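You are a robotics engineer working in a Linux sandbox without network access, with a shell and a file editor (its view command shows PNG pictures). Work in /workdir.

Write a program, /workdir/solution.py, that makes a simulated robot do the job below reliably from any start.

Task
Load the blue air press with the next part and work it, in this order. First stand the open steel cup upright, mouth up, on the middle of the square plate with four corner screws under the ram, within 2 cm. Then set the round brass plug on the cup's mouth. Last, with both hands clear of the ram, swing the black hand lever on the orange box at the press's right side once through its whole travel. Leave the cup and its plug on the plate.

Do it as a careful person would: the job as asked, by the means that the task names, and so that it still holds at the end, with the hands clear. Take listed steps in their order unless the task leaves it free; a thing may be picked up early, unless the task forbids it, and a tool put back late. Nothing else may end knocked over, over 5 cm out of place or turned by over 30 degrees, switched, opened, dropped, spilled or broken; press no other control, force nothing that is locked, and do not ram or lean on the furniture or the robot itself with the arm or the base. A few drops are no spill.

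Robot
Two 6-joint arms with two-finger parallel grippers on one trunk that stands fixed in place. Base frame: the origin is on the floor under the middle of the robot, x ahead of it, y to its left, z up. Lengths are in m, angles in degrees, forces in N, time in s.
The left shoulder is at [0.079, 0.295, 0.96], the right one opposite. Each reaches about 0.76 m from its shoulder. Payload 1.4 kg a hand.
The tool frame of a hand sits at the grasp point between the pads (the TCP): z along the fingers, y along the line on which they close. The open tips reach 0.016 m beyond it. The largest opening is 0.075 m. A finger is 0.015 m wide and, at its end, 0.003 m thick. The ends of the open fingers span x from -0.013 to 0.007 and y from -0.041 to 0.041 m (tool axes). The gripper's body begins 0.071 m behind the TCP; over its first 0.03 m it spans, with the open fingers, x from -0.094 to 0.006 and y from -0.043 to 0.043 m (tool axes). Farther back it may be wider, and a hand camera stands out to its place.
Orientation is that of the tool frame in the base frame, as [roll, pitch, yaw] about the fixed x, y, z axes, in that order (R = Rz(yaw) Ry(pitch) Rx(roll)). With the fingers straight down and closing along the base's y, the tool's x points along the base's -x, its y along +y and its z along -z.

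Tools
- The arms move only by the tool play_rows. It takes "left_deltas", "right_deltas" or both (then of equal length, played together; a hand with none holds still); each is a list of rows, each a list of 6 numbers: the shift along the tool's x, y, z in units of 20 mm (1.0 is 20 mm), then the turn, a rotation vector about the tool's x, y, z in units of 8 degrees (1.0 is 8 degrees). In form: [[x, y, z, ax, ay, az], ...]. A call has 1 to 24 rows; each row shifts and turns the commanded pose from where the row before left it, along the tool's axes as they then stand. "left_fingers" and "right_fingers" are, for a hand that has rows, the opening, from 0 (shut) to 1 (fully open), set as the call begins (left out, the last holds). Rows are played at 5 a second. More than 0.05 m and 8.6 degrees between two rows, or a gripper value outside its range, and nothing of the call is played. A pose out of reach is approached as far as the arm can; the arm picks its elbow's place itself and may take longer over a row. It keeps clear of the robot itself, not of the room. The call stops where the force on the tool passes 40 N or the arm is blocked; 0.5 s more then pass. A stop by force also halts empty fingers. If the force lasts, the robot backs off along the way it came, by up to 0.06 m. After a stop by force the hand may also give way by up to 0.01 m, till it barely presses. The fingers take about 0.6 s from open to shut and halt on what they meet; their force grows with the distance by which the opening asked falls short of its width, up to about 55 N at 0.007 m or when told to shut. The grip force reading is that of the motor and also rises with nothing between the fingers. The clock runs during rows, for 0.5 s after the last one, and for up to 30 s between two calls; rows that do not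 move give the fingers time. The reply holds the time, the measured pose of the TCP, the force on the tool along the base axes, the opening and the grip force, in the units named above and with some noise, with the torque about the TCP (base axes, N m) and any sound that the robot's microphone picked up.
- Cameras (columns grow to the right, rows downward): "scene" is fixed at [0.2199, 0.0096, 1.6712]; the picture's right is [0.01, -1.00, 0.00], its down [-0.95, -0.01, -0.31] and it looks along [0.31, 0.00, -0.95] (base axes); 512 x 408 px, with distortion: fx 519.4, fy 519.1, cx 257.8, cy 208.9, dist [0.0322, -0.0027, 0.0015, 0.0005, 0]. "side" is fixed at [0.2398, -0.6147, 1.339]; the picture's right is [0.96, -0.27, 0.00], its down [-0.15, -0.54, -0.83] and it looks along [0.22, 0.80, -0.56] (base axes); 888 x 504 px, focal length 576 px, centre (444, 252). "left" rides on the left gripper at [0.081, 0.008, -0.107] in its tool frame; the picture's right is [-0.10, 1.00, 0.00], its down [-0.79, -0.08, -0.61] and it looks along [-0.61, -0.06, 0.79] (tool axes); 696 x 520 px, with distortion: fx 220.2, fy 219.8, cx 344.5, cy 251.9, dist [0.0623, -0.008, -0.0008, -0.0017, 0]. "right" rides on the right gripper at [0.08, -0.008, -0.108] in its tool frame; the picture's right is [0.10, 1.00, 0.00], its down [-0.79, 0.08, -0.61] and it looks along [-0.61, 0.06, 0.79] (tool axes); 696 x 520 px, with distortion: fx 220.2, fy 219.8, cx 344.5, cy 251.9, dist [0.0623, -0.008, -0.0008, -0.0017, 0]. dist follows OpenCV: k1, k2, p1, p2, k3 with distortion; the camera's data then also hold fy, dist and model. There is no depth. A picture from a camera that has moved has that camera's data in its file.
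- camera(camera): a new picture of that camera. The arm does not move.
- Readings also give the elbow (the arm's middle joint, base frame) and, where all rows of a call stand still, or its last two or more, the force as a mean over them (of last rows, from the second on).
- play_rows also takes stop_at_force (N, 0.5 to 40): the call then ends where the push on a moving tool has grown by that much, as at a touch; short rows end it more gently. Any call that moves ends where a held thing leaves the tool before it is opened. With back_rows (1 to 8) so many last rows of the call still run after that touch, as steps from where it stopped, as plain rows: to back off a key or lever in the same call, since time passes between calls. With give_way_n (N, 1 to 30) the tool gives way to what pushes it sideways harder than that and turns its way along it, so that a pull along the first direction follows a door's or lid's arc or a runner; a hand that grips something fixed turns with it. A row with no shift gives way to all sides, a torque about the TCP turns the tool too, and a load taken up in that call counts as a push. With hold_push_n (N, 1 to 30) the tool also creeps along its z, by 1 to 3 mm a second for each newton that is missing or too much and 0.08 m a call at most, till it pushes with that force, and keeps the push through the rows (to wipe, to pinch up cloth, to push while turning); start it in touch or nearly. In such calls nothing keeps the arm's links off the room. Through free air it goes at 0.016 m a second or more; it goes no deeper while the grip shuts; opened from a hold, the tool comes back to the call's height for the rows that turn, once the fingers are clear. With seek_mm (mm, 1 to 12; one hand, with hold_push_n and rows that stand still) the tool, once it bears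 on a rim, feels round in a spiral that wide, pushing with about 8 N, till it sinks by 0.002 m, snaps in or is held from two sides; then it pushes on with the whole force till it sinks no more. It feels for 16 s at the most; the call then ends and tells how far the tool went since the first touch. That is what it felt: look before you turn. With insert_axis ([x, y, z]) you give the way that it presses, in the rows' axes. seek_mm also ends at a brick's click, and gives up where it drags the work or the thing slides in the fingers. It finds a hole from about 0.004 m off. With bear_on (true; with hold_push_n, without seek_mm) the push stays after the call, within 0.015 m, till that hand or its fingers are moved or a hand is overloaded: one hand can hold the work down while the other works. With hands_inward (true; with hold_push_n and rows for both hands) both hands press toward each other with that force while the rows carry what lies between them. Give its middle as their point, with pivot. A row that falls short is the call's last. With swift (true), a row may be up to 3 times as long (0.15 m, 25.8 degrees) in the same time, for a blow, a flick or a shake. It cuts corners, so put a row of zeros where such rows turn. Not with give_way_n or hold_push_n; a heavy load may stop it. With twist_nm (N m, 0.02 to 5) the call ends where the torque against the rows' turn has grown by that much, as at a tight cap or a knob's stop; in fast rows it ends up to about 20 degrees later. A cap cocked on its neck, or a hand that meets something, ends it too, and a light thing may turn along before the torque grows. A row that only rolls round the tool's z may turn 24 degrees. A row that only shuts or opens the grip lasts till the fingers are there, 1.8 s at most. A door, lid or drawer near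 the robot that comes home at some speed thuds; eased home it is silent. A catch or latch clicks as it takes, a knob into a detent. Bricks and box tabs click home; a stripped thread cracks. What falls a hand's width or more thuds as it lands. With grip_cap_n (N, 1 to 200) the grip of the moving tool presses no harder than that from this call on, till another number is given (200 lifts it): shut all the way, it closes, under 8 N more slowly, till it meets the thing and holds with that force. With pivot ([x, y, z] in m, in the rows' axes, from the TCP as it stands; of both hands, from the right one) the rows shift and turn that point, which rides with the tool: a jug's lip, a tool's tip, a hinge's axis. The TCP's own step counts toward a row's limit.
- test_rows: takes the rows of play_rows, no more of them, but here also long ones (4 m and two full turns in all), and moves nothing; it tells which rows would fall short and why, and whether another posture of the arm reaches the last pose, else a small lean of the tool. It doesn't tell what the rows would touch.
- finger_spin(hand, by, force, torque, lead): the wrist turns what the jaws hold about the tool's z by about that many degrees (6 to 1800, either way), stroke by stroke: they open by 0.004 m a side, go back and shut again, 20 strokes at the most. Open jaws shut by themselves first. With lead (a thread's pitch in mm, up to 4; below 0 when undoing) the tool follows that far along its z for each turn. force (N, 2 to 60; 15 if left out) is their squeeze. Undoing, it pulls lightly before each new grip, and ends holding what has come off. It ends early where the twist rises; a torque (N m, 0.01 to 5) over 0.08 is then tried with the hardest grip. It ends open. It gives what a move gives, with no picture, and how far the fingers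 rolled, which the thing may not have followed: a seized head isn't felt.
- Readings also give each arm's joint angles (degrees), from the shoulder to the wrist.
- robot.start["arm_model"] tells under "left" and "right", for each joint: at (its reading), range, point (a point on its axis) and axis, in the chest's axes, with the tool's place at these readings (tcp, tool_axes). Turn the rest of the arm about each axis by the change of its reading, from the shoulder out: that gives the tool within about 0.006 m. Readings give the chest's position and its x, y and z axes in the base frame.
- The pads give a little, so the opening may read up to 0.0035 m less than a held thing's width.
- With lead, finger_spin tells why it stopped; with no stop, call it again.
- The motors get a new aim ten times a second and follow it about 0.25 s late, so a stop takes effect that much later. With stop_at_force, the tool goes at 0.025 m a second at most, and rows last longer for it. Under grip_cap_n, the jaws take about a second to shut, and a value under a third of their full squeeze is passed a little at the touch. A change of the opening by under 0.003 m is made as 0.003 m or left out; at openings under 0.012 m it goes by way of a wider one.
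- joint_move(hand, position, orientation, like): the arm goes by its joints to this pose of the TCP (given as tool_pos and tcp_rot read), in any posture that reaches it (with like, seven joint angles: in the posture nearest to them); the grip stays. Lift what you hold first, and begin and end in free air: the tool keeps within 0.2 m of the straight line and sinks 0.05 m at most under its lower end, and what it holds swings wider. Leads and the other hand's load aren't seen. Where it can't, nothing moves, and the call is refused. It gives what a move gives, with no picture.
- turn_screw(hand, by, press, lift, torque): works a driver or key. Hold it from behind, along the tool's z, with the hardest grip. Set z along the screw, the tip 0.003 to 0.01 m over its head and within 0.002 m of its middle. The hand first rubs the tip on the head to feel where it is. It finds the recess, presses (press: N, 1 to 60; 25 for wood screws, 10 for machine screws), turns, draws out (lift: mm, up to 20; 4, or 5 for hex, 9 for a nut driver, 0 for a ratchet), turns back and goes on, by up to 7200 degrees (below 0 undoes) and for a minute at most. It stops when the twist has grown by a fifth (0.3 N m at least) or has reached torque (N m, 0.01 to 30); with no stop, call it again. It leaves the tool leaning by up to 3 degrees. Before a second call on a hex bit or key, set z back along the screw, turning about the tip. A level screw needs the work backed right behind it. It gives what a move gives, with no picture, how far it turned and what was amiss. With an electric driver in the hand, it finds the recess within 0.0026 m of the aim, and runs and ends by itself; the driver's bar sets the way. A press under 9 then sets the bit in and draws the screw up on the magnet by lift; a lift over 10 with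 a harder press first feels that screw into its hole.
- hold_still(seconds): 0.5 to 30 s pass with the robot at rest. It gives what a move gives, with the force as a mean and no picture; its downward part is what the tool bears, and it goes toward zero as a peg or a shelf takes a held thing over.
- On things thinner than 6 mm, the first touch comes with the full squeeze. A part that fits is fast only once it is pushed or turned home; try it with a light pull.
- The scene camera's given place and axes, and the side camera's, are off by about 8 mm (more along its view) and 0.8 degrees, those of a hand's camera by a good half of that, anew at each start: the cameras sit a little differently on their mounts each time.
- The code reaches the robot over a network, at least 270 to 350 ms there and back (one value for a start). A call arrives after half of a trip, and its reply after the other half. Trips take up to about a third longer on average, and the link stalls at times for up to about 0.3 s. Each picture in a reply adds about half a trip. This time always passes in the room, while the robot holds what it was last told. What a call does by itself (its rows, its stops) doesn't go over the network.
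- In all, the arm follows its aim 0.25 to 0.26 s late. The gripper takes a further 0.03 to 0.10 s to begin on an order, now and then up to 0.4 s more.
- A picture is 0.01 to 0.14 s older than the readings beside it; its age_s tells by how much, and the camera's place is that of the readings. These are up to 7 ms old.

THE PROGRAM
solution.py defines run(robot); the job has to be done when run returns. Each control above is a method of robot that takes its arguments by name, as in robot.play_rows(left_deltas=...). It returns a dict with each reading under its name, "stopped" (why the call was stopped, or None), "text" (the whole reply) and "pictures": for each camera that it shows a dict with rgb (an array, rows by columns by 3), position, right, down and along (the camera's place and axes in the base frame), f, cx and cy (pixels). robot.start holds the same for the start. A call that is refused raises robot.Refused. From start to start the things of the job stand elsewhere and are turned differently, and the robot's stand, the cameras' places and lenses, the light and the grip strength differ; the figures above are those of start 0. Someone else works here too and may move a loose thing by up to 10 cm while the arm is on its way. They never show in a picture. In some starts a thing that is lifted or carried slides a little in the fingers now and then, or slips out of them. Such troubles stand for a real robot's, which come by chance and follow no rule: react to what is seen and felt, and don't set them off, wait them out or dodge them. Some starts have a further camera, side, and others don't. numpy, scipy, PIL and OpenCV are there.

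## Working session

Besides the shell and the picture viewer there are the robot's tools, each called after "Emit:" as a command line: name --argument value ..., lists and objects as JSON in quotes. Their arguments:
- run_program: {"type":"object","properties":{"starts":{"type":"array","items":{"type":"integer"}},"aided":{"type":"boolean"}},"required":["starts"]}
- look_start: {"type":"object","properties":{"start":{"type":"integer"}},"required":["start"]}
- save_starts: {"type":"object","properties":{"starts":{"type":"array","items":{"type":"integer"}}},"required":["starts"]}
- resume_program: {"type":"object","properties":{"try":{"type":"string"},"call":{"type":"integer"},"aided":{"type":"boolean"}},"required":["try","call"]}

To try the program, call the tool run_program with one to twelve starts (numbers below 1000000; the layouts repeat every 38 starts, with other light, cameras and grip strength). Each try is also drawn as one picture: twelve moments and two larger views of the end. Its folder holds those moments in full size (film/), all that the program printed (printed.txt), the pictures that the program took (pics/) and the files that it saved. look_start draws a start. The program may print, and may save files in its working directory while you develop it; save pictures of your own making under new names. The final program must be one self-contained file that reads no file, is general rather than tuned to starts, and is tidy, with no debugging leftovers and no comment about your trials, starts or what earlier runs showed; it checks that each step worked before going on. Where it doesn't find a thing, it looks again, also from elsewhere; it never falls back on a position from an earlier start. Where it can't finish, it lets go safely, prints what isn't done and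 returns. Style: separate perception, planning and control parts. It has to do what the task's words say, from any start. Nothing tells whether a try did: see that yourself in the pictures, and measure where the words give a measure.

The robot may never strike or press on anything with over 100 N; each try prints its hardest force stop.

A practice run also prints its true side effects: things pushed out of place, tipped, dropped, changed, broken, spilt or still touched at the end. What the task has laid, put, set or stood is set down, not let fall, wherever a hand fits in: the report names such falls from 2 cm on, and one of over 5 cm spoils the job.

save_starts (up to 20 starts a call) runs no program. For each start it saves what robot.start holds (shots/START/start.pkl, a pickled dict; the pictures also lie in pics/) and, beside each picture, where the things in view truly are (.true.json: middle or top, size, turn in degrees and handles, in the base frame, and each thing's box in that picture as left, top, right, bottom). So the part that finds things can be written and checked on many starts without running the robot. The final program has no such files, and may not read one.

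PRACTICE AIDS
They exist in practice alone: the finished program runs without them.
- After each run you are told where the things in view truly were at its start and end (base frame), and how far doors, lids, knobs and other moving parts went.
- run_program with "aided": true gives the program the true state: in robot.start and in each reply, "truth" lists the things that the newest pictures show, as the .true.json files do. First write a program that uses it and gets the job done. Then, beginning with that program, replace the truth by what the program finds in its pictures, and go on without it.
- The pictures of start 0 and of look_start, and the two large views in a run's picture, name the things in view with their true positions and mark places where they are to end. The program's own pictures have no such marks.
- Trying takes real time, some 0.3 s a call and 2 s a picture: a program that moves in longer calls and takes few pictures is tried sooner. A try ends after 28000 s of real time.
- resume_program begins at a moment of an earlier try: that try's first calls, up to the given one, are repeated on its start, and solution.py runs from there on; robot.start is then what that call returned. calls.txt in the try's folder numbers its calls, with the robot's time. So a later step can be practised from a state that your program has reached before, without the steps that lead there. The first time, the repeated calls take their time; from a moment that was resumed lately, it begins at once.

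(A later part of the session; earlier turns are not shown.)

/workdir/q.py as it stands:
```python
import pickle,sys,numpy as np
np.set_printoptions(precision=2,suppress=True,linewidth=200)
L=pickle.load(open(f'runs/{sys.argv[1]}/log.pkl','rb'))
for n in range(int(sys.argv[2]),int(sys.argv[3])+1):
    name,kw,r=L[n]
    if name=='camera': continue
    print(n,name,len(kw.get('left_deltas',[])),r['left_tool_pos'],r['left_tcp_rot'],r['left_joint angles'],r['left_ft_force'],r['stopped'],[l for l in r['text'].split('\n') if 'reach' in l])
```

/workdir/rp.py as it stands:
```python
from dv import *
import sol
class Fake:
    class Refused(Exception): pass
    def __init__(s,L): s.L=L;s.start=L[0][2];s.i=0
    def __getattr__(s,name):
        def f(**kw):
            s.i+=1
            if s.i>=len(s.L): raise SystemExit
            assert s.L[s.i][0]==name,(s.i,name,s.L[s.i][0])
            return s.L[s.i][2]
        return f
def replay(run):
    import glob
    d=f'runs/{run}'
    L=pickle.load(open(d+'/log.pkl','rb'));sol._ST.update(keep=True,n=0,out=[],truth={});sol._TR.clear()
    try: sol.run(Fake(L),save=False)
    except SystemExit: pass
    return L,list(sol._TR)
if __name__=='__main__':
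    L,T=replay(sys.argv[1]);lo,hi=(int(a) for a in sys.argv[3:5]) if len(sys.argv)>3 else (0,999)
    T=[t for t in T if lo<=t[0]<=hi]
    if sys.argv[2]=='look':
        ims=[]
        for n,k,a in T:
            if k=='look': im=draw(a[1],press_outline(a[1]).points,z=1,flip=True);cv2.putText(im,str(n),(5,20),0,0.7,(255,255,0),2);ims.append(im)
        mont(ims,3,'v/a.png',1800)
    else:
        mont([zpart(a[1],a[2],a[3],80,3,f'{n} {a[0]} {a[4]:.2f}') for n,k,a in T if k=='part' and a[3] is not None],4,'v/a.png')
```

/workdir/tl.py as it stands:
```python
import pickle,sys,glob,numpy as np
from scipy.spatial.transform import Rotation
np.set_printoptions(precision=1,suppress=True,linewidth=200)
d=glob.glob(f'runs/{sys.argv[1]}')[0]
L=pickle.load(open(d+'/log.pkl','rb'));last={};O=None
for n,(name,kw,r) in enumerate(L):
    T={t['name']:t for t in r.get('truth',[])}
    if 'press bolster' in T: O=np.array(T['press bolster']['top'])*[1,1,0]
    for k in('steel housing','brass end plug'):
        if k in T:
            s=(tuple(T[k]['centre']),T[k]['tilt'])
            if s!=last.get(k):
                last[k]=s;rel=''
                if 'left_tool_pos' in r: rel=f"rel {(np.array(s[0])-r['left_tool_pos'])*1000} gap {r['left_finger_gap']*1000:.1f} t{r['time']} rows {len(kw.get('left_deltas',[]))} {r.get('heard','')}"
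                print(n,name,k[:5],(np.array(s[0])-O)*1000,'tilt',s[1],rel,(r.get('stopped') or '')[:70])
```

Emit:
run_program --starts '[15,4,7,8,29,18]' --aided true

```text
start 15: the program ran to its end; ended at 285 s after 118 calls; force stops 0; side effects: none; picture: runs/020_start15/film.png
truly, at the start (base frame, m): steel housing middle [0.55, 0.204, 0.81], turned 13.0 degrees; press bolster top [0.66, 0.005, 0.795], turned -90.0 degrees; brass end plug middle [0.68, 0.178, 0.791], turned -90.0 degrees; press lever middle [0.579, -0.27, 0.723], turned to -25.0 degrees (shut -25.0, open 25.0)
truly, at the end (base frame, m): steel housing middle [0.657, 0.003, 0.825], turned -5.0 degrees; press bolster top [0.66, 0.005, 0.795], turned -90.0 degrees; brass end plug middle [0.657, 0.003, 0.858], turned -139.0 degrees; press lever middle [0.579, -0.27, 0.657], turned to 25.0 degrees (shut -25.0, open 25.0)
truly, parts that move: press lever turns from -25 (shut) to 25 (open) degrees: -25 at the start, -25 to 25 on the way, 25 at the end; press ram slides from 0 (shut) to 420 (open) mm: 0 at the start, 0 to 366.5 on the way, 366.5 at the end
Setback: the plug was not where it had been
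Setback: the plug was not where it had been
Setback: the left arm was stopped in row 7 (left hand): the held thing left the tool
Done: the cup and its plug stand on the plate, and the lever is swung.

start 4: the program ran to its end; ended at 182 s after 70 calls; force stops 0; side effects: none; picture: runs/020_start4/film.png
truly, at the start (base frame, m): steel housing middle [0.534, 0.239, 0.81], turned -137.0 degrees; press bolster top [0.66, 0.055, 0.795], turned -90.0 degrees; brass end plug middle [0.68, 0.215, 0.791], turned -90.0 degrees; press lever middle [0.579, -0.22, 0.723], turned to -25.0 degrees (shut -25.0, open 25.0)
truly, at the end (base frame, m): steel housing middle [0.66, 0.063, 0.825], turned -152.0 degrees; press bolster top [0.66, 0.055, 0.795], turned -90.0 degrees; brass end plug middle [0.66, 0.063, 0.858], turned -102.0 degrees; press lever middle [0.579, -0.22, 0.657], turned to 25.0 degrees (shut -25.0, open 25.0)
truly, parts that move: press lever turns from -25 (shut) to 25 (open) degrees: -25 at the start, -25 to 25 on the way, 25 at the end; press ram slides from 0 (shut) to 420 (open) mm: 366.5 at the start, 366.5 to 366.5 on the way, 366.5 at the end
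Done: the cup and its plug stand on the plate, and the lever is swung.

start 7: the program ran to its end; ended at 174 s after 71 calls; force stops 0; side effects: none; picture: runs/020_start7/film.png
truly, at the start (base frame, m): steel housing middle [0.439, 0.2, 0.81], turned 51.0 degrees; press bolster top [0.56, 0.055, 0.795], turned -90.0 degrees; brass end plug middle [0.562, 0.197, 0.791], turned -90.0 degrees; press lever middle [0.479, -0.22, 0.723], turned to -25.0 degrees (shut -25.0, open 25.0)
truly, at the end (base frame, m): steel housing middle [0.558, 0.053, 0.825], turned 40.0 degrees; press bolster top [0.56, 0.055, 0.795], turned -90.0 degrees; brass end plug middle [0.558, 0.053, 0.858], turned -104.0 degrees; press lever middle [0.479, -0.22, 0.657], turned to 25.0 degrees (shut -25.0, open 25.0); press ram middle [0.56, 0.055, 1.04], slid to 0.3665 (shut 0.0, open 0.42)
truly, parts that move: press lever turns from -25 (shut) to 25 (open) degrees: -25 at the start, -25 to 25 on the way, 25 at the end; press ram slides from 0 (shut) to 420 (open) mm: 366.5 at the start, 366.5 to 366.5 on the way, 366.5 at the end
Done: the cup and its plug stand on the plate, and the lever is swung.

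start 8: the program ran to its end; ended at 193 s after 74 calls; force stops 0; side effects: none; picture: runs/020_start8/film.png
truly, at the start (base frame, m): steel housing middle [0.475, 0.287, 0.81], turned 74.0 degrees; press bolster top [0.61, 0.105, 0.795], turned -90.0 degrees; brass end plug middle [0.61, 0.247, 0.791], turned -90.0 degrees; press lever middle [0.529, -0.17, 0.723], turned to -25.0 degrees (shut -25.0, open 25.0)
truly, at the end (base frame, m): steel housing middle [0.605, 0.108, 0.825], turned 60.0 degrees; press bolster top [0.61, 0.105, 0.795], turned -90.0 degrees; brass end plug middle [0.605, 0.108, 0.858], turned -105.0 degrees; press lever middle [0.529, -0.17, 0.657], turned to 25.0 degrees (shut -25.0, open 25.0); press ram middle [0.61, 0.105, 1.04], slid to 0.3665 (shut 0.0, open 0.42)
truly, parts that move: press lever turns from -25 (shut) to 25 (open) degrees: -25 at the start, -25 to 25 on the way, 25 at the end; press ram slides from 0 (shut) to 420 (open) mm: 237.1 at the start, 237.1 to 366.5 on the way, 366.5 at the end
Setback: the cup was not where it had been
Done: the cup and its plug stand on the plate, and the lever is swung.

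start 29: the program ran to its end; ended at 290 s after 116 calls; force stops 0; side effects: none; picture: runs/020_start29/film.png
truly, at the start (base frame, m): steel housing middle [0.529, 0.186, 0.81], turned -143.0 degrees; press bolster top [0.66, 0.105, 0.795], turned -90.0 degrees; brass end plug middle [0.668, 0.247, 0.791], turned -90.0 degrees; press lever middle [0.579, -0.17, 0.723], turned to -25.0 degrees (shut -25.0, open 25.0)
truly, at the end (base frame, m): steel housing middle [0.659, 0.11, 0.825], turned -148.0 degrees; press bolster top [0.66, 0.105, 0.795], turned -90.0 degrees; brass end plug middle [0.659, 0.11, 0.858], turned -120.0 degrees; press lever middle [0.579, -0.17, 0.657], turned to 25.0 degrees (shut -25.0, open 25.0); press ram middle [0.66, 0.105, 1.04], slid to 0.3665 (shut 0.0, open 0.42)
truly, parts that move: press lever turns from -25 (shut) to 25 (open) degrees: -25 at the start, -25 to 25 on the way, 25 at the end; press ram slides from 0 (shut) to 420 (open) mm: 0 at the start, 0 to 366.5 on the way, 366.5 at the end
Setback: the left arm was stopped in row 4 (left hand): the held thing left the tool
Setback: the plug was not where it had been
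Setback: the plug was not where it had been
Setback: the plug was not where it had been
Done: the cup and its plug stand on the plate, and the lever is swung.

start 18: the program ran to its end; ended at 198 s after 81 calls; force stops 0; side effects: none; picture: runs/020_start18/film.png
truly, at the start (base frame, m): steel housing middle [0.427, 0.251, 0.81], turned 141.0 degrees; press bolster top [0.56, 0.105, 0.795], turned -90.0 degrees; brass end plug middle [0.56, 0.247, 0.791], turned -90.0 degrees; press lever middle [0.479, -0.17, 0.723], turned to -25.0 degrees (shut -25.0, open 25.0)
truly, at the end (base frame, m): steel housing middle [0.56, 0.107, 0.825], turned 127.0 degrees; press bolster top [0.56, 0.105, 0.795], turned -90.0 degrees; brass end plug middle [0.56, 0.107, 0.858], turned -105.0 degrees; press lever middle [0.479, -0.17, 0.657], turned to 25.0 degrees (shut -25.0, open 25.0); press ram middle [0.56, 0.105, 1.04], slid to 0.3665 (shut 0.0, open 0.42)
truly, parts that move: press lever turns from -25 (shut) to 25 (open) degrees: -25 at the start, -25 to 25 on the way, 25 at the end; press ram slides from 0 (shut) to 420 (open) mm: 238.2 at the start, 238.2 to 366.5 on the way, 366.5 at the end
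Done: the cup and its plug stand on the plate, and the lever is swung.
```

```bash
cd /workdir; for r in 15 4 7 8 29 18; do echo "== $r"; grep -E "RES|lined|landed|seen|grip|SETBACK" runs/020_start$r/trace.txt | cut -c1-110; done
```

```text
== 15
5 grip -10.0 55.0 [ 0.   0.  41.6]
23 grip -55.0 69.0 [-3.   0.  17.3]
29 SETBACK the plug was not where it had been
33 grip -55.0 67.0 [-3.   0.  17.6]
40 SETBACK the plug was not where it had been
46 grip -55.0 65.0 [-3.  0. 18.]
59 SETBACK the left arm was stopped in row 7 (left hand): the held thing left the tool
63 grip 31.0 57.0 [-4.   0.  25.8]
84 lined [ 2.5  3.3 78.3]
86 lined [-1.1  1.7 62.9]
88 lined [-0.  -1.3 70.5]
90 lined [-0.9 -0.6 60.9]
90 RES before [ 0. -1. 44.] tilt 1 cup [-2. -2.]
91 landed [-1.1 -1.5 56.4]
91 RES down [ 1. -3. 41.] tilt 1 cup [-2. -2.]
93 RES RELEASED [ 0.  1. 39.] tilt 11 cup [-2. -2.]
97 seen [ 3.1 -2.2 69.3] 7.1
== 4
5 grip -6.0 47.0 [ 0.   0.  42.6]
24 grip -7.0 47.0 [-3.   0.  20.6]
39 lined [ 0.4  0.3 72.1]
41 lined [-1.4  0.  65. ]
43 lined [ 0.6  0.7 66.8]
43 RES before [ 1.  0. 48.] tilt 1 cup [0. 8.]
44 landed [ 2.   0.2 56.9]
44 RES down [ 3. -1. 41.] tilt 1 cup [0. 8.]
46 RES RELEASED [ 0.  0. 39.] tilt 11 cup [0. 8.]
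50 seen [ 1.8 -0.9 67.5] 11.9
== 7
5 grip -16.0 35.0 [ 0.   0.  43.6]
24 grip -12.0 35.0 [-4.   0.  31.9]
43 lined [ 0.2  4.3 73.7]
45 lined [ 1.  -0.1 66.6]
45 RES before [ 1. -1. 48.] tilt 1 cup [-2. -2.]
46 landed [-1.4 -0.4 58.3]
46 RES down [ 0.  0. 40.] tilt 1 cup [-2. -2.]
48 RES RELEASED [ 0.  0. 40.] tilt 5 cup [-2. -2.]
52 seen [ 2.1 -1.4 67.8] 5.1
== 8
5 grip -1.0 35.0 [ 0.   0.  43.6]
9 SETBACK the cup was not where it had been
13 grip -1.0 35.0 [ 0.   0.  43.6]
30 grip -5.0 35.0 [-4.   0.  31.9]
46 lined [-0.1  3.3 71.9]
48 lined [ 0.5  0.7 67.1]
48 RES before [ 0.  0. 49.] tilt 1 cup [-5.  3.]
49 landed [ 1.1  0.6 57.5]
49 RES down [ 2. -1. 41.] tilt 2 cup [-5.  3.]
51 RES RELEASED [ 0.  0. 40.] tilt 11 cup [-5.  3.]
55 seen [ 2.4 -1.2 68.5] 12.5
== 29
5 grip -13.0 43.0 [ 0.  0. 43.]
23 grip -4.0 45.0 [-4.   0.  31.1]
34 SETBACK the left arm was stopped in row 4 (left hand): the held thing left the tool
38 grip -50.0 49.0 [-4.   0.  30.7]
43 SETBACK the plug was not where it had been
47 grip -49.0 49.0 [-4.   0.  26.9]
52 SETBACK the plug was not where it had been
56 grip -50.0 53.0 [-4.   0.  30.2]
61 SETBACK the plug was not where it had been
65 grip -5.0 45.0 [-4.   0.  31.1]
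81 lined [ 0.6  4.1 72.5]
83 lined [ 0.1 -0.9 68.4]
83 RES before [ 1. -2. 49.] tilt 0 cup [-2.  5.]
84 landed [ 2.7 -1.8 58.1]
84 RES down [ 5. -4. 41.] tilt 1 cup [-2.  5.]
88 lined [ 0.3  1.3 79.3]
90 lined [ 0.4 -0.3 61.8]
90 RES before [ 0. -2. 43.] tilt 1 cup [-1.  5.]
91 landed [ 0.8 -1.8 57.9]
91 RES down [ 2. -3. 41.] tilt 1 cup [-1.  5.]
93 RES RELEASED [-1.  0. 39.] tilt 11 cup [-1.  5.]
97 seen [ 1.5 -0.8 68.4] 9.8
== 18
5 grip -9.0 35.0 [ 0.   0.  43.6]
27 grip -7.0 35.0 [-4.   0.  31.9]
46 lined [ 2.2 -1.  73.5]
48 lined [ 0.8  2.7 65.5]
50 lined [-0.1 -1.6 67. ]
52 lined [ 1.4  0.9 66.2]
54 lined [-0.4 -0.3 66.5]
54 RES before [ 0. -1. 48.] tilt 1 cup [0. 2.]
55 landed [-1.2  0.5 56.5]
55 RES down [ 0.  0. 40.] tilt 1 cup [0. 2.]
57 RES RELEASED [ 0.  0. 40.] tilt 1 cup [0. 2.]
61 seen [ 1.4 -0.6 68.6] 0.4
```

```bash
cd /workdir; grep -E "^(2[3-9]|3[0-9]|4[0-9]|5[0-9]|6[0-9]) " runs/020_start29/trace.txt | grep -v hue | cut -c1-140; python3 tl.py 020_start29 | cut -c1-130 | sed -n 5,22p
```

```text
23    look l at [-231.6  172.4 1040.7] shift [-1.8  9.9 -4.1] twist [-0.   2.6  2.1] sh 0.78
23        cup [  2.    3.4 793.6] lean 0.1 sh 0.89 err [ 4.  -1.7  0.5] true tilt 0
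23        plug [  0.2   1.7 849.9] lean 8.9 sh 0.34 err [  -6.1 -140.5   69.8] true tilt 0
23        plug [  8.4 142.4 779.3] lean 0.0 sh 0.65 err [ 0.4  0.5 -0.7] true tilt 0
23 grip -4.0 45.0 [-4.   0.  31.1]
24 t70.8 l at [-30.5 148.4 899.2] tilt 44.6 F [-4.7  0.6  0.3] gap 74.9 0.1 
25    look l at [-30.2 150.5 897.9] shift [-2.1 12.  -5. ] twist [-0.   2.8  2.6] sh 0.70
25        plug [  8.5 142.3 779. ] lean 0.2 sh 0.70 err [ 0.4  0.3 -1. ] true tilt 0
26 t73.8 l at [ -6.1 145.6 840.9] tilt 44.2 F [-7.6  0.8  0.8] gap 74.9 0.1 
27    look l at [ -4.2 145.7 839.9] shift [-0.9 12.1 -6.1] twist [0.  2.8 2.5] sh 0.60
27        plug [  9.1 142.3 779.5] lean 0.4 sh 0.73 err [ 1.   0.4 -0.5] true tilt 0
28 t76.5 l at [  6.6 141.2 814.6] tilt 44.6 F [-6.3  1.2  1.8] gap 74.9 0.0 
29 t78.0 l at [  7.9 141.2 813.9] tilt 45.1 F [0.6 0.3 1.5] gap 74.9 0.0 
30 t79.4 l at [  7.1 141.4 812.4] tilt 45.4 F [ 6.  -0.1  1.7] gap 74.9 0.1 
31 t80.9 l at [  6.9 142.1 812.4] tilt 45.8 F [ 6.2 -0.3  2.3] gap 74.9 0.1 
32    look l at [  7.6 140.9 812. ] shift [-0.9 10.7 -6.5] twist [0.1 2.7 2.5] sh 0.68
32        plug [  8.8 142.  779.8] lean 0.6 sh 0.52 err [ 0.7  0.  -0.2] true tilt 0
33 t84.2 l at [ 10.9 140.6 815.4] tilt 47.2 F [4.8 0.  1.9] gap 58.0 56.6 
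34 t86.1 l at [ 14.4 141.2 822. ] tilt 48.4 F [ 0.3  0.5 -0.3] gap 0.0 42.3 stopped in row 4 (left hand): the held thing left the tool; the 
34 SETBACK the left arm was stopped in row 4 (left hand): the held thing left the tool
35 t88.4 l at [ 14.4 141.3 822. ] tilt 48.4 F [ 1.4  0.1 -0.2] gap 74.9 0.0 
36 t91.9 l at [-32.8 144.8 896.8] tilt 48.3 F [ 6.7 -0.2 -0.5] gap 74.9 0.1 
37 t95.8 l at [-230.6  178.2 1032.9] tilt 41.8 F [ 2.4 -0.9  0.1] gap 74.9 0.0 
38    look l at [-231.2  177.1 1035.4] shift [-2.1  9.2 -4.1] twist [0.  2.6 2.2] sh 0.81
38        cup [  1.7   3.5 793.7] lean 0.1 sh 0.92 err [ 3.7 -1.6  0.6] true tilt 0
38        plug [ -0.    1.7 850.1] lean 8.7 sh 0.33 err [ -10.3 -139.4   70. ] true tilt 0
38        plug [ 15.  140.9 777.3] lean 0.1 sh 0.63 err [ 2.9 -0.1 -2.7] true tilt 0
38 grip -50.0 49.0 [-4.   0.  30.7]
39 t102.4 l at [ -9.2 165.4 900. ] tilt 49.4 F [-9.6 -2.2 -1.1] gap 74.9 0.0 
40    look l at [ -7.2 165.8 898.2] shift [-1.   9.6 -5.8] twist [0.4 4.  2.1] sh 0.60
40        plug [ 12.3 140.8 779.6] lean 0.1 sh 0.74 err [ 0.3 -0.2 -0.4] true tilt 0
41 t105.7 l at [  4.2 153.  846.9] tilt 48.8 F [-4.7 -0.1  1.6] gap 74.9 0.1 
42 t107.1 l at [  4.5 148.6 843.7] tilt 48.7 F [-0.2  0.8  1.7] gap 74.9 0.2 
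43    look l at [  4.7 151.8 842.5] shift [-1.5 13.2 -6.7] twist [0.4 3.8 2.4] sh 0.56
43        plug [ 11.5 140.6 779.3] lean 0.3 sh 0.64 err [-0.5 -0.3 -0.7] true tilt 0
43 SETBACK the plug was not where it had been
44 t110.1 l at [  3.9 152.2 842.5] tilt 48.8 F [-0.8  0.5  1.4] gap 74.9 0.0 
45 t113.6 l at [-27.8 189.  905.4] tilt 47.5 F [ 6.7  0.7 -0.3] gap 74.9 0.0 
46 t117.7 l at [-170.9    2.5 1032. ] tilt 41.7 F [-2.   1.6 -3.4] gap 74.9 0.1 
47    look l at [-167.3    4.3 1033.8] shift [ 1.2 15.1 -4.6] twist [1.  2.7 2.4] sh 0.80
47        cup [  0.5   4.8 793.4] lean 0.3 sh 0.84 err [ 2.4 -0.4  0.3] true tilt 0
47        plug [ -1.6   3.5 848.9] lean 8.9 sh 0.29 err [ -11.9 -137.5   68.8] true tilt 0
47        plug [ 14.5 141.9 776.2] lean 0.1 sh 0.75 err [ 2.5  0.9 -3.8] true tilt 0
47 grip -49.0 49.0 [-4.   0.  26.9]
48 t125.0 l at [ -7.8 165.5 900.1] tilt 49.8 F [-7.3 -1.9 -0.5] gap 74.9 0.0 
49 t126.5 l at [ -7.  168.9 897.1] tilt 50.2 F [ 0.6 -0.6  2. ] gap 74.9 0.0 
50    look l at [ -8.1 163.3 895.5] shift [-0.8  9.6 -6. ] twist [0.3 4.  2.1] sh 0.61
50        plug [ 12.7 140.3 779.2] lean 0.1 sh 0.70 err [ 0.7 -0.6 -0.8] true tilt 0
51 t129.6 l at [  1.7 150.8 835. ] tilt 49.9 F [-5.6 -0.2  1.2] gap 74.9 0.1 
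52    look l at [  2.2 154.  833.9] shift [-1.1 12.7 -7. ] twist [0.3 3.9 2.3] sh 0.54
52        plug [ 11.7 140.6 779.4] lean 0.3 sh 0.52 err [-0.3 -0.4 -0.6] true tilt 0
52 SETBACK the plug was not where it had been
53 t133.3 l at [  1.4 153.9 833.9] tilt 50.0 F [-4.  -0.2  0.9] gap 74.9 0.0 
54 t136.8 l at [-29.4 188.6 900.1] tilt 49.2 F [ 7.3  0.7 -0.2] gap 74.9 0.0 
55 t141.1 l at [-171.1    1.3 1031.7] tilt 41.6 F [-0.4  0.9 -2.8] gap 74.9 0.1 
56    look l at [-167.8    3.8 1033.9] shift [ 1.2 15.1 -4.6] twist [1.  2.7 2.4] sh 0.81
56        cup [  0.4   4.9 793.6] lean 0.3 sh 0.86 err [ 2.3 -0.2  0.5] true tilt 0
56        plug [ -2.    3.1 849.1] lean 9.6 sh 0.30 err [ -12.2 -137.7   68.9] true tilt 0
56        plug [ 12.5 141.3 778. ] lean 0.2 sh 0.76 err [ 0.6  0.3 -2. ] true tilt 0
56 grip -50.0 53.0 [-4.   0.  30.2]
57 t148.5 l at [-11.9 167.2 904.5] tilt 53.7 F [-7.9 -2.2 -0.5] gap 74.9 0.1 
58 t150.0 l at [ -9.8 167.2 897.4] tilt 53.7 F [-8.9 -2.1  0.2] gap 74.9 0.1 
59    look l at [ -9.8 161.2 895.1] shift [ 0.2  9.6 -6.3] twist [0.2 4.2 2.1] sh 0.60
59        plug [ 12.5 140.4 779.3] lean 0.2 sh 0.72 err [ 0.5 -0.6 -0.7] true tilt 0
60 t152.9 l at [  2.  150.1 839.8] tilt 53.5 F [-10.3  -0.3   0.4] gap 74.9 0.0 
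61    look l at [  2.4 153.  838.5] shift [-0.2 12.8 -7.1] twist [0.3 4.1 2.4] sh 0.58
61        plug [ 11.7 140.7 779.8] lean 0.3 sh 0.62 err [-0.3 -0.2 -0.2] true tilt 0
61 SETBACK the plug was not where it had been
62 t155.9 l at [  1.8 153.3 839.1] tilt 53.5 F [-6.9 -0.4  0.7] gap 74.9 0.0 
63 t159.3 l at [-25.1 189.7 909.9] tilt 53.0 F [ 6.7  0.7 -0.7] gap 74.9 0.1 
64 t163.2 l at [-101.7  262.7 1018. ] tilt 41.9 F [ 1.7  1.1 -1.4] gap 74.9 0.0 
65    look l at [-103.2  259.2 1022.9] shift [-2.2  9.1 -2.2] twist [-0.3  3.   2.4] sh 0.68
65        cup [ -0.2   3.9 795.5] lean 0.2 sh 0.90 err [ 1.8 -1.1  2.4] true tilt 0
65        plug [ -1.2   4.  851.9] lean 7.0 sh 0.32 err [ -12.3 -137.9   71.8] true tilt 0
65        plug [ 11.9 141.6 781.1] lean 1.8 sh 0.67 err [0.  0.9 1.1] true tilt 0
65 grip -5.0 45.0 [-4.   0.  31.1]
66 t169.6 l at [-27.3 143.4 907.8] tilt 45.4 F [-4.9  1.1 -0.1] gap 74.9 0.1 
67 t171.1 l at [-22.1 142.9 900.2] tilt 45.2 F [-7.2  0.9 -0.2] gap 74.9 0.0 
68    look l at [-21.6 145.8 896.7] shift [-2.3 11.7 -5.6] twist [-0.1  2.8  2.6] sh 0.68
68        plug [ 12.2 141.2 779.2] lean 0.3 sh 0.77 err [ 0.2  0.2 -0.8] true tilt 0
69 t174.1 l at [  0.9 143.1 846.5] tilt 45.6 F [-7.5  1.3  0.8] gap 74.9 0.0 
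18 play_rows steel [ -2.   5. 825.] tilt 0 rel [ -5.2   5.7 -23.3] gap 68.0 t53.1 rows 14  
33 play_rows brass [ 10. 141. 792.] tilt 3 rel [ -3.9   1.7 -29.9] gap 58.0 t84.2 rows 5  
34 play_rows brass [ 12. 141. 791.] tilt 0 rel [ -5.4   1.1 -37.5] gap 0.0 t86.1 rows 12  stopped in row 4 (left hand): the held t
74 play_rows brass [  7. 141. 806.] tilt 2 rel [ -3.9   1.9 -31.7] gap 60.1 t183.1 rows 12  
76 play_rows brass [  8. 141. 832.] tilt 1 rel [ -4.1   1.5 -31.3] gap 60.1 t185.9 rows 5  
77 camera brass [  9. 141. 832.] tilt 1  
78 play_rows brass [  3.   4. 911.] tilt 1 rel [ -2.4   3.3 -30.7] gap 60.1 t190.4 rows 14  
80 play_rows brass [  1.   7. 879.] tilt 1 rel [ -1.9   4.6 -29.8] gap 60.1 t194.4 rows 9  
82 play_rows brass [ -1.   3. 875.] tilt 0 rel [ -2.3   5.  -29.5] gap 60.1 t198.4 rows 9  
83 camera brass [ -1.   3. 874.] tilt 0  
84 play_rows brass [  3.   1. 866.] tilt 1 rel [ -0.8   3.9 -28.2] gap 60.1 t204.0 rows 17  
85 play_rows steel [ -1.   5. 825.] tilt 0 rel [ -2.    7.6 -83.3] gap 60.1 t206.8 rows 10  
85 play_rows brass [ -1.   2. 878.] tilt 1 rel [ -2.    4.6 -30.3] gap 60.1 t206.8 rows 10  
87 play_rows brass [ -1.   5. 885.] tilt 1 rel [ -2.4   4.8 -30.6] gap 60.1 t210.5 rows 9  
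89 play_rows brass [ -1.   3. 868.] tilt 1 rel [ -2.8   4.7 -30.5] gap 60.1 t214.3 rows 8  
91 play_rows brass [  1.   2. 866.] tilt 1 rel [ -1.3   4.9 -28.2] gap 60.1 t219.7 rows 16  
92 play_rows brass [ -2.   5. 864.] tilt 11 rel [ -4.1   7.9 -29.9] gap 74.9 t221.8 rows 5  
109 play_rows brass [ -1.   5. 858.] tilt 0 rel [ 224.2 -163.2 -184.1] gap 74.9 t270.0 rows 0 snap 
```

```bash
cd /workdir; grep -E "^(2[3-9]|3[0-9]|4[0-9]|5[0-9]|6[0-3]) " runs/020_start15/trace.txt | grep -v hue | cut -c1-140; python3 tl.py 020_start15 | cut -c1-130 | sed -n 5,22p; python3 q.py 020_start15 80 93
```

```text
23    look l at [-225.2  173.4 1038. ] shift [-19.8   5.3   7.9] twist [ 1.8 -2.1 -2.5] sh 0.79
23        cup [ -0.   -3.2 794.4] lean 0.2 sh 0.86 err [ 1.9 -1.3  1.3] true tilt 0
23        plug [ -0.2  -3.7 852. ] lean 5.6 sh 0.35 err [ -19.6 -177.6   72. ] true tilt 0
23        plug [ 22.2 173.1 778. ] lean 0.2 sh 0.65 err [ 2.2  0.1 -2. ] true tilt 0
23 grip -55.0 69.0 [-3.   0.  17.3]
24 t74.1 l at [  0.2 201.1 886.7] tilt 68.8 F [-8.3 -1.2  1. ] gap 74.9 0.1 
25    look l at [  0.  197.2 883.5] shift [-21.    2.    4.8] twist [ 1.9 -3.2 -1.1] sh 0.65
25        plug [ 18.7 172.6 780.3] lean 0.5 sh 0.74 err [-1.3 -0.3  0.3] true tilt 0
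26 t77.2 l at [  9.  183.1 830.2] tilt 69.4 F [-8.3  0.1  1.9] gap 74.9 0.0 
27    look l at [ 11.6 185.1 829.6] shift [-19.2   4.6   4.3] twist [ 1.9 -2.9 -1.1] sh 0.61
27        plug [ 20.1 172.7 780.2] lean 0.3 sh 0.77 err [ 0.  -0.3  0.2] true tilt 0
28 t79.8 l at [ 17.6 176.  795.6] tilt 69.0 F [-6.3  0.6  2.2] gap 74.9 0.0 
29    look l at [ 18.1 175.9 795.5] shift [-19.7   5.1   4.2] twist [ 2.  -3.7 -0.5] sh 0.49
29        plug [ 17.5 173.1 780.9] lean 0.0 sh 0.86 err [-2.5  0.1  0.9] true tilt 0
29 SETBACK the plug was not where it had been
30 t82.9 l at [ 17.3 176.4 795.5] tilt 69.5 F [-5.1  0.2  1.9] gap 74.9 0.0 
31 t86.3 l at [ -8.5 214.9 865.5] tilt 69.3 F [ 7.5 -0.  -2.5] gap 74.9 0.0 
32 t90.6 l at [-229.8  182.8 1031.2] tilt 41.8 F [ 0.4  0.4 -2.7] gap 74.9 0.0 
33    look l at [-229.5  183.6 1033.7] shift [-19.9   6.3   6.9] twist [ 1.8 -2.4 -2.4] sh 0.80
33        cup [  0.8  -4.3 793.9] lean 0.0 sh 0.88 err [ 2.8 -2.3  0.8] true tilt 0
33        plug [ -1.   -7.7 852.2] lean 6.7 sh 0.36 err [ -19.8 -180.1   72.1] true tilt 0
33        plug [ 20.5 173.9 779.5] lean 0.1 sh 0.64 err [ 0.5  0.9 -0.5] true tilt 0
33 grip -55.0 67.0 [-3.   0.  17.6]
34 t97.0 l at [ -0.5 198.6 891.7] tilt 67.4 F [-8.6 -1.   0.3] gap 74.9 0.1 
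35    look l at [ -1.3 193.7 889.1] shift [-21.3   1.7   4.5] twist [ 1.8 -3.1 -1.1] sh 0.64
35        plug [ 17.9 172.8 780.1] lean 0.4 sh 0.76 err [-2.1 -0.2  0.1] true tilt 0
36 t100.0 l at [  9.1 185.2 831.3] tilt 67.8 F [-8.9  0.2  2.4] gap 74.9 0.1 
37 t101.5 l at [ 12.2 181.5 830. ] tilt 67.9 F [-9.2  0.5  2.3] gap 74.9 0.1 
38    look l at [ 12.8 183.8 829. ] shift [-21.4   4.6   3.6] twist [ 1.8 -3.3 -0.7] sh 0.59
38        plug [ 18.2 172.2 779.8] lean 0.4 sh 0.76 err [-1.9 -0.8 -0.2] true tilt 0
39 t104.1 l at [ 15.8 174.1 797.2] tilt 68.1 F [-6.   0.4  1.9] gap 74.9 0.1 
40    look l at [ 18.7 173.5 797.4] shift [-19.5   4.2   4.1] twist [ 1.8 -3.3 -1. ] sh 0.49
40        plug [ 18.9 173.2 779.8] lean 0.0 sh 0.98 err [-1.1  0.2 -0.2] true tilt 0
40 SETBACK the plug was not where it had been
41 t107.1 l at [ 17.8 173.9 797.6] tilt 68.0 F [-4.8  0.5  1.9] gap 74.9 0.0 
42 t110.6 l at [ -7.8 213.2 867.1] tilt 67.6 F [ 7.7 -0.1 -1.8] gap 74.9 0.0 
43 t115.2 l at [-172.3    1.7 1038.7] tilt 43.1 F [-4.4  4.2 -3.1] gap 74.9 0.1 
44    look l at [-173.6    1.8 1038.7] shift [-21.4   4.6   4.6] twist [ 1.  -2.6 -2.2] sh 0.77
44        cup [ -0.5  -2.5 793.3] lean 0.3 sh 0.81 err [ 1.4 -0.5  0.2] true tilt 0
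44        plug [ -2.8  -3.5 848.7] lean 9.0 sh 0.28 err [ -21.1 -176.5   68.6] true tilt 0
44        plug [ 79.2 214.2 779.7] lean 0.0 sh 0.32 err [59.2 41.2 -0.3] true tilt 0
45 t121.9 l at [-103.4  257.3 1021.1] tilt 41.6 F [-1.7  0.2 -0.5] gap 74.9 0.0 
46    look l at [-101.1  256.5 1023.8] shift [-19.4   3.7   7.7] twist [ 1.9 -1.6 -2.7] sh 0.66
46        cup [ -1.7  -3.3 795. ] lean 0.1 sh 0.88 err [ 0.3 -1.3  1.9] true tilt 0
46        plug [ -4.8  -5.1 853.5] lean 5.2 sh 0.31 err [ -23.8 -177.8   73.4] true tilt 0
46        plug [ 21.2 173.  777.7] lean 0.2 sh 0.64 err [ 1.2  0.  -2.3] true tilt 0
46 grip -55.0 65.0 [-3.  0. 18.]
47 t128.6 l at [  3.4 201.  881.8] tilt 64.6 F [-7.7 -0.6  1.2] gap 74.9 0.1 
48    look l at [  3.1 198.8 878.9] shift [-20.5   1.9   4.6] twist [ 1.9 -3.1 -1.3] sh 0.63
48        plug [ 18.8 172.7 780.4] lean 0.4 sh 0.77 err [-1.2 -0.3  0.4] true tilt 0
49 t131.4 l at [ 11.6 185.7 830.2] tilt 65.0 F [-9.3 -0.1  1.7] gap 74.9 0.1 
50 t132.8 l at [ 12.  180.6 830.1] tilt 65.1 F [-6.7  0.3  1.7] gap 74.9 0.0 
51    look l at [ 12.2 182.9 828.7] shift [-21.    4.6   3.3] twist [ 1.7 -3.4 -0.9] sh 0.60
51        plug [ 18.2 172.4 779.9] lean 0.5 sh 0.87 err [-1.9 -0.5 -0.1] true tilt 0
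52 t135.4 l at [ 16.7 174.7 797. ] tilt 65.5 F [-9.4  0.3  2.1] gap 74.9 0.1 
53    look l at [ 19.6 174.2 797. ] shift [-18.9   4.5   3.5] twist [ 1.8 -3.4 -1.1] sh 0.49
53        plug [ 20.7 172.4 780.3] lean 0.0 sh 0.72 err [ 0.7 -0.6  0.3] true tilt 0
54 t138.8 l at [ 18.8 174.6 797.2] tilt 65.3 F [-5.6  0.3  1.3] gap 60.5 57.0 
55 t141.8 l at [ 13.7 177.9 813.5] tilt 62.9 F [-0.9  0.5 -6.7] gap 60.5 56.8 
56    look l at [ 13.5 177.  811.2] shift [-19.9   4.    1.1] twist [ 2.  -2.5 -1.3] sh 0.58
56       held plug [ 12.9 176.9 794.5] lean 2.0 sh 0.96 err [-0.7  0.8  0.5] true tilt 3
57 t144.5 l at [ 11.4 177.7 832.6] tilt 62.1 F [ 2.7 -1.1 -7. ] gap 60.5 57.2 
58    look l at [ 11.2 177.8 832.3] shift [-20.7   4.6   1. ] twist [ 1.9 -2.6 -1.5] sh 0.59
58       held plug [ 10.3 177.7 815.4] lean 2.6 sh 0.92 err [-2.3  1.6  0.4] true tilt 3
59 t148.0 l at [ 31.3 100.1 908.4] tilt 74.1 F [0.5 0.8 0.1] gap 0.0 43.4 stopped in row 7 (left hand): the held thing left the tool; the co
59 SETBACK the left arm was stopped in row 7 (left hand): the held thing left the tool
60 t150.6 l at [ 31.3 100.1 908.4] tilt 74.1 F [ 1.1 -0.2 -0. ] gap 74.9 0.0 
61 t154.1 l at [ -9.7 122.2 983.8] tilt 74.2 F [ 4.7 -1.6 -0.5] gap 74.9 0.0 
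62 t157.5 l at [-172.6    3.4 1037. ] tilt 42.4 F [-3.3  2.8 -2.5] gap 74.9 0.0 
63    look l at [-172.7    2.5 1040.4] shift [-21.4   3.8   4.9] twist [ 1.1 -2.5 -2.2] sh 0.76
63        cup [ -0.8  -2.9 793.3] lean 0.2 sh 0.79 err [ 1.1 -0.8  0.2] true tilt 0
63        plug [ -3.2  -3.5 848.6] lean 9.7 sh 0.26 err [ -20.3 -140.5   65.4] true tilt 8
63        plug [  9.5 134.  788.5] lean 11.9 sh 0.75 err [-10.   -0.8   5.3] true tilt 8
63 grip 31.0 57.0 [-4.   0.  25.8]
20 play_rows steel [ -2.  -2. 825.] tilt 0 rel [ -7.6   1.6 -10.4] gap 74.9 t59.9 rows 5  
55 play_rows brass [ 14. 176. 805.] tilt 3 rel [-2.9  0.2 -5. ] gap 60.5 t141.8 rows 11  
57 play_rows brass [ 13. 176. 826.] tilt 3 rel [-2.6 -0.1 -5.5] gap 60.5 t144.5 rows 5  
59 play_rows brass [ 19. 137. 794.] tilt 8 rel [ -15.9   39.4 -113.4] gap 0.0 t148.0 rows 20  stopped in row 7 (left hand): the he
79 play_rows brass [  7. 133. 811.] tilt 9 rel [  4.2   4.  -12. ] gap 61.6 t186.7 rows 10  
80 camera brass [  7. 132. 814.] tilt 9  
81 play_rows brass [  5.  -5. 904.] tilt 1 rel [  5.7  -5.9 -10.3] gap 61.6 t192.9 rows 23  
83 play_rows brass [  1.   0. 884.] tilt 3 rel [ 6.4 -4.2 -9.2] gap 61.6 t196.8 rows 9  
85 play_rows brass [ -1.  -2. 870.] tilt 2 rel [ 5.8 -4.6 -9.9] gap 61.6 t200.5 rows 8  
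87 play_rows brass [ -2.  -4. 877.] tilt 2 rel [ 6.5 -4.7 -9.7] gap 61.6 t204.5 rows 10  
89 play_rows brass [ -2.  -3. 869.] tilt 1 rel [ 5.9 -4.3 -9.8] gap 61.6 t209.0 rows 9  
91 play_rows brass [ -1.  -5. 866.] tilt 1 rel [ 6.7 -5.4 -7.8] gap 61.6 t214.9 rows 17  
92 play_rows brass [ -2.  -1. 864.] tilt 11 rel [ 5.8 -1.2 -9.8] gap 74.9 t217.0 rows 5  
111 play_rows steel [ -3.  -2. 825.] tilt 0 rel [ 221.7 -181.8 -204. ] gap 74.9 t266.3 rows 0 snap 
111 play_rows brass [ -3.  -2. 858.] tilt 0 rel [ 221.7 -181.8 -171. ] gap 74.9 t266.3 rows 0 snap 
81 play_rows 23 [0.6593, 0.0059, 0.9143] [-172.0, 53.9, 161.9] [25.3, 58.8, 0.0, 46.4, 20.5, 87.8, 4.3] [-7.6, 3.7, -5.7] None []
83 play_rows 9 [0.6546, 0.0092, 0.8932] [-174.0, 57.1, 160.2] [25.5, 55.2, 0.0, 60.2, 7.3, 88.7, 3.1] [-1.0, 0.3, -2.4] None []
85 play_rows 8 [0.6532, 0.0076, 0.8799] [-174.8, 53.0, 159.2] [25.7, 58.9, 0.0, 53.4, 14.6, 88.7, 3.0] [-3.5, 1.3, -3.0] None []
87 play_rows 10 [0.6515, 0.0057, 0.8867] [-174.4, 55.9, 159.5] [26.0, 55.9, 0.0, 59.4, 8.6, 88.9, 3.1] [0.8, -0.3, -1.9] None []
89 play_rows 9 [0.6521, 0.0063, 0.8788] [-174.8, 54.0, 159.2] [25.9, 57.9, 0.0, 56.1, 11.8, 88.9, 3.0] [1.7, -0.8, -2.0] None []
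91 play_rows 17 [0.6523, 0.0054, 0.8738] [-174.4, 54.2, 159.3] [25.9, 58.3, 0.0, 56.8, 10.6, 88.6, 3.1] [-5.8, 2.7, 0.8] None []
92 play_rows 5 [0.6522, 0.0052, 0.8738] [-174.7, 54.2, 159.3] [26.0, 58.3, 0.0, 56.8, 10.6, 88.9, 3.1] [-5.2, 2.7, 0.5] None []
93 play_rows 13 [0.6113, 0.0245, 0.9451] [-174.7, 54.4, 159.1] [26.0, 42.0, 0.0, 69.9, 13.5, 88.9, 3.0] [5.4, -2.0, 0.5] None []
```

```bash
cd /workdir; grep -E "^(43|52|61) hue" runs/020_start29/trace.txt; grep -E "^(29|40|44) hue" runs/020_start15/trace.txt; python3 rp.py 020_start29 part 38 62 2>&1 | tail -3
```

```text
43 hue [0.06, 0.11, 0.32]
52 hue [-0.01, 0.04, 0.27]
61 hue [-0.04, 0.04, 0.27]
29 hue [-0.04, -0.02, -0.0]
40 hue [-0.03, -0.02, 0.18]
44 hue [-0.05, -0.04, -0.02]
Setback: the plug was not where it had been
Setback: the plug was not where it had been
Done: the cup and its plug stand on the plate, and the lever is swung.
```

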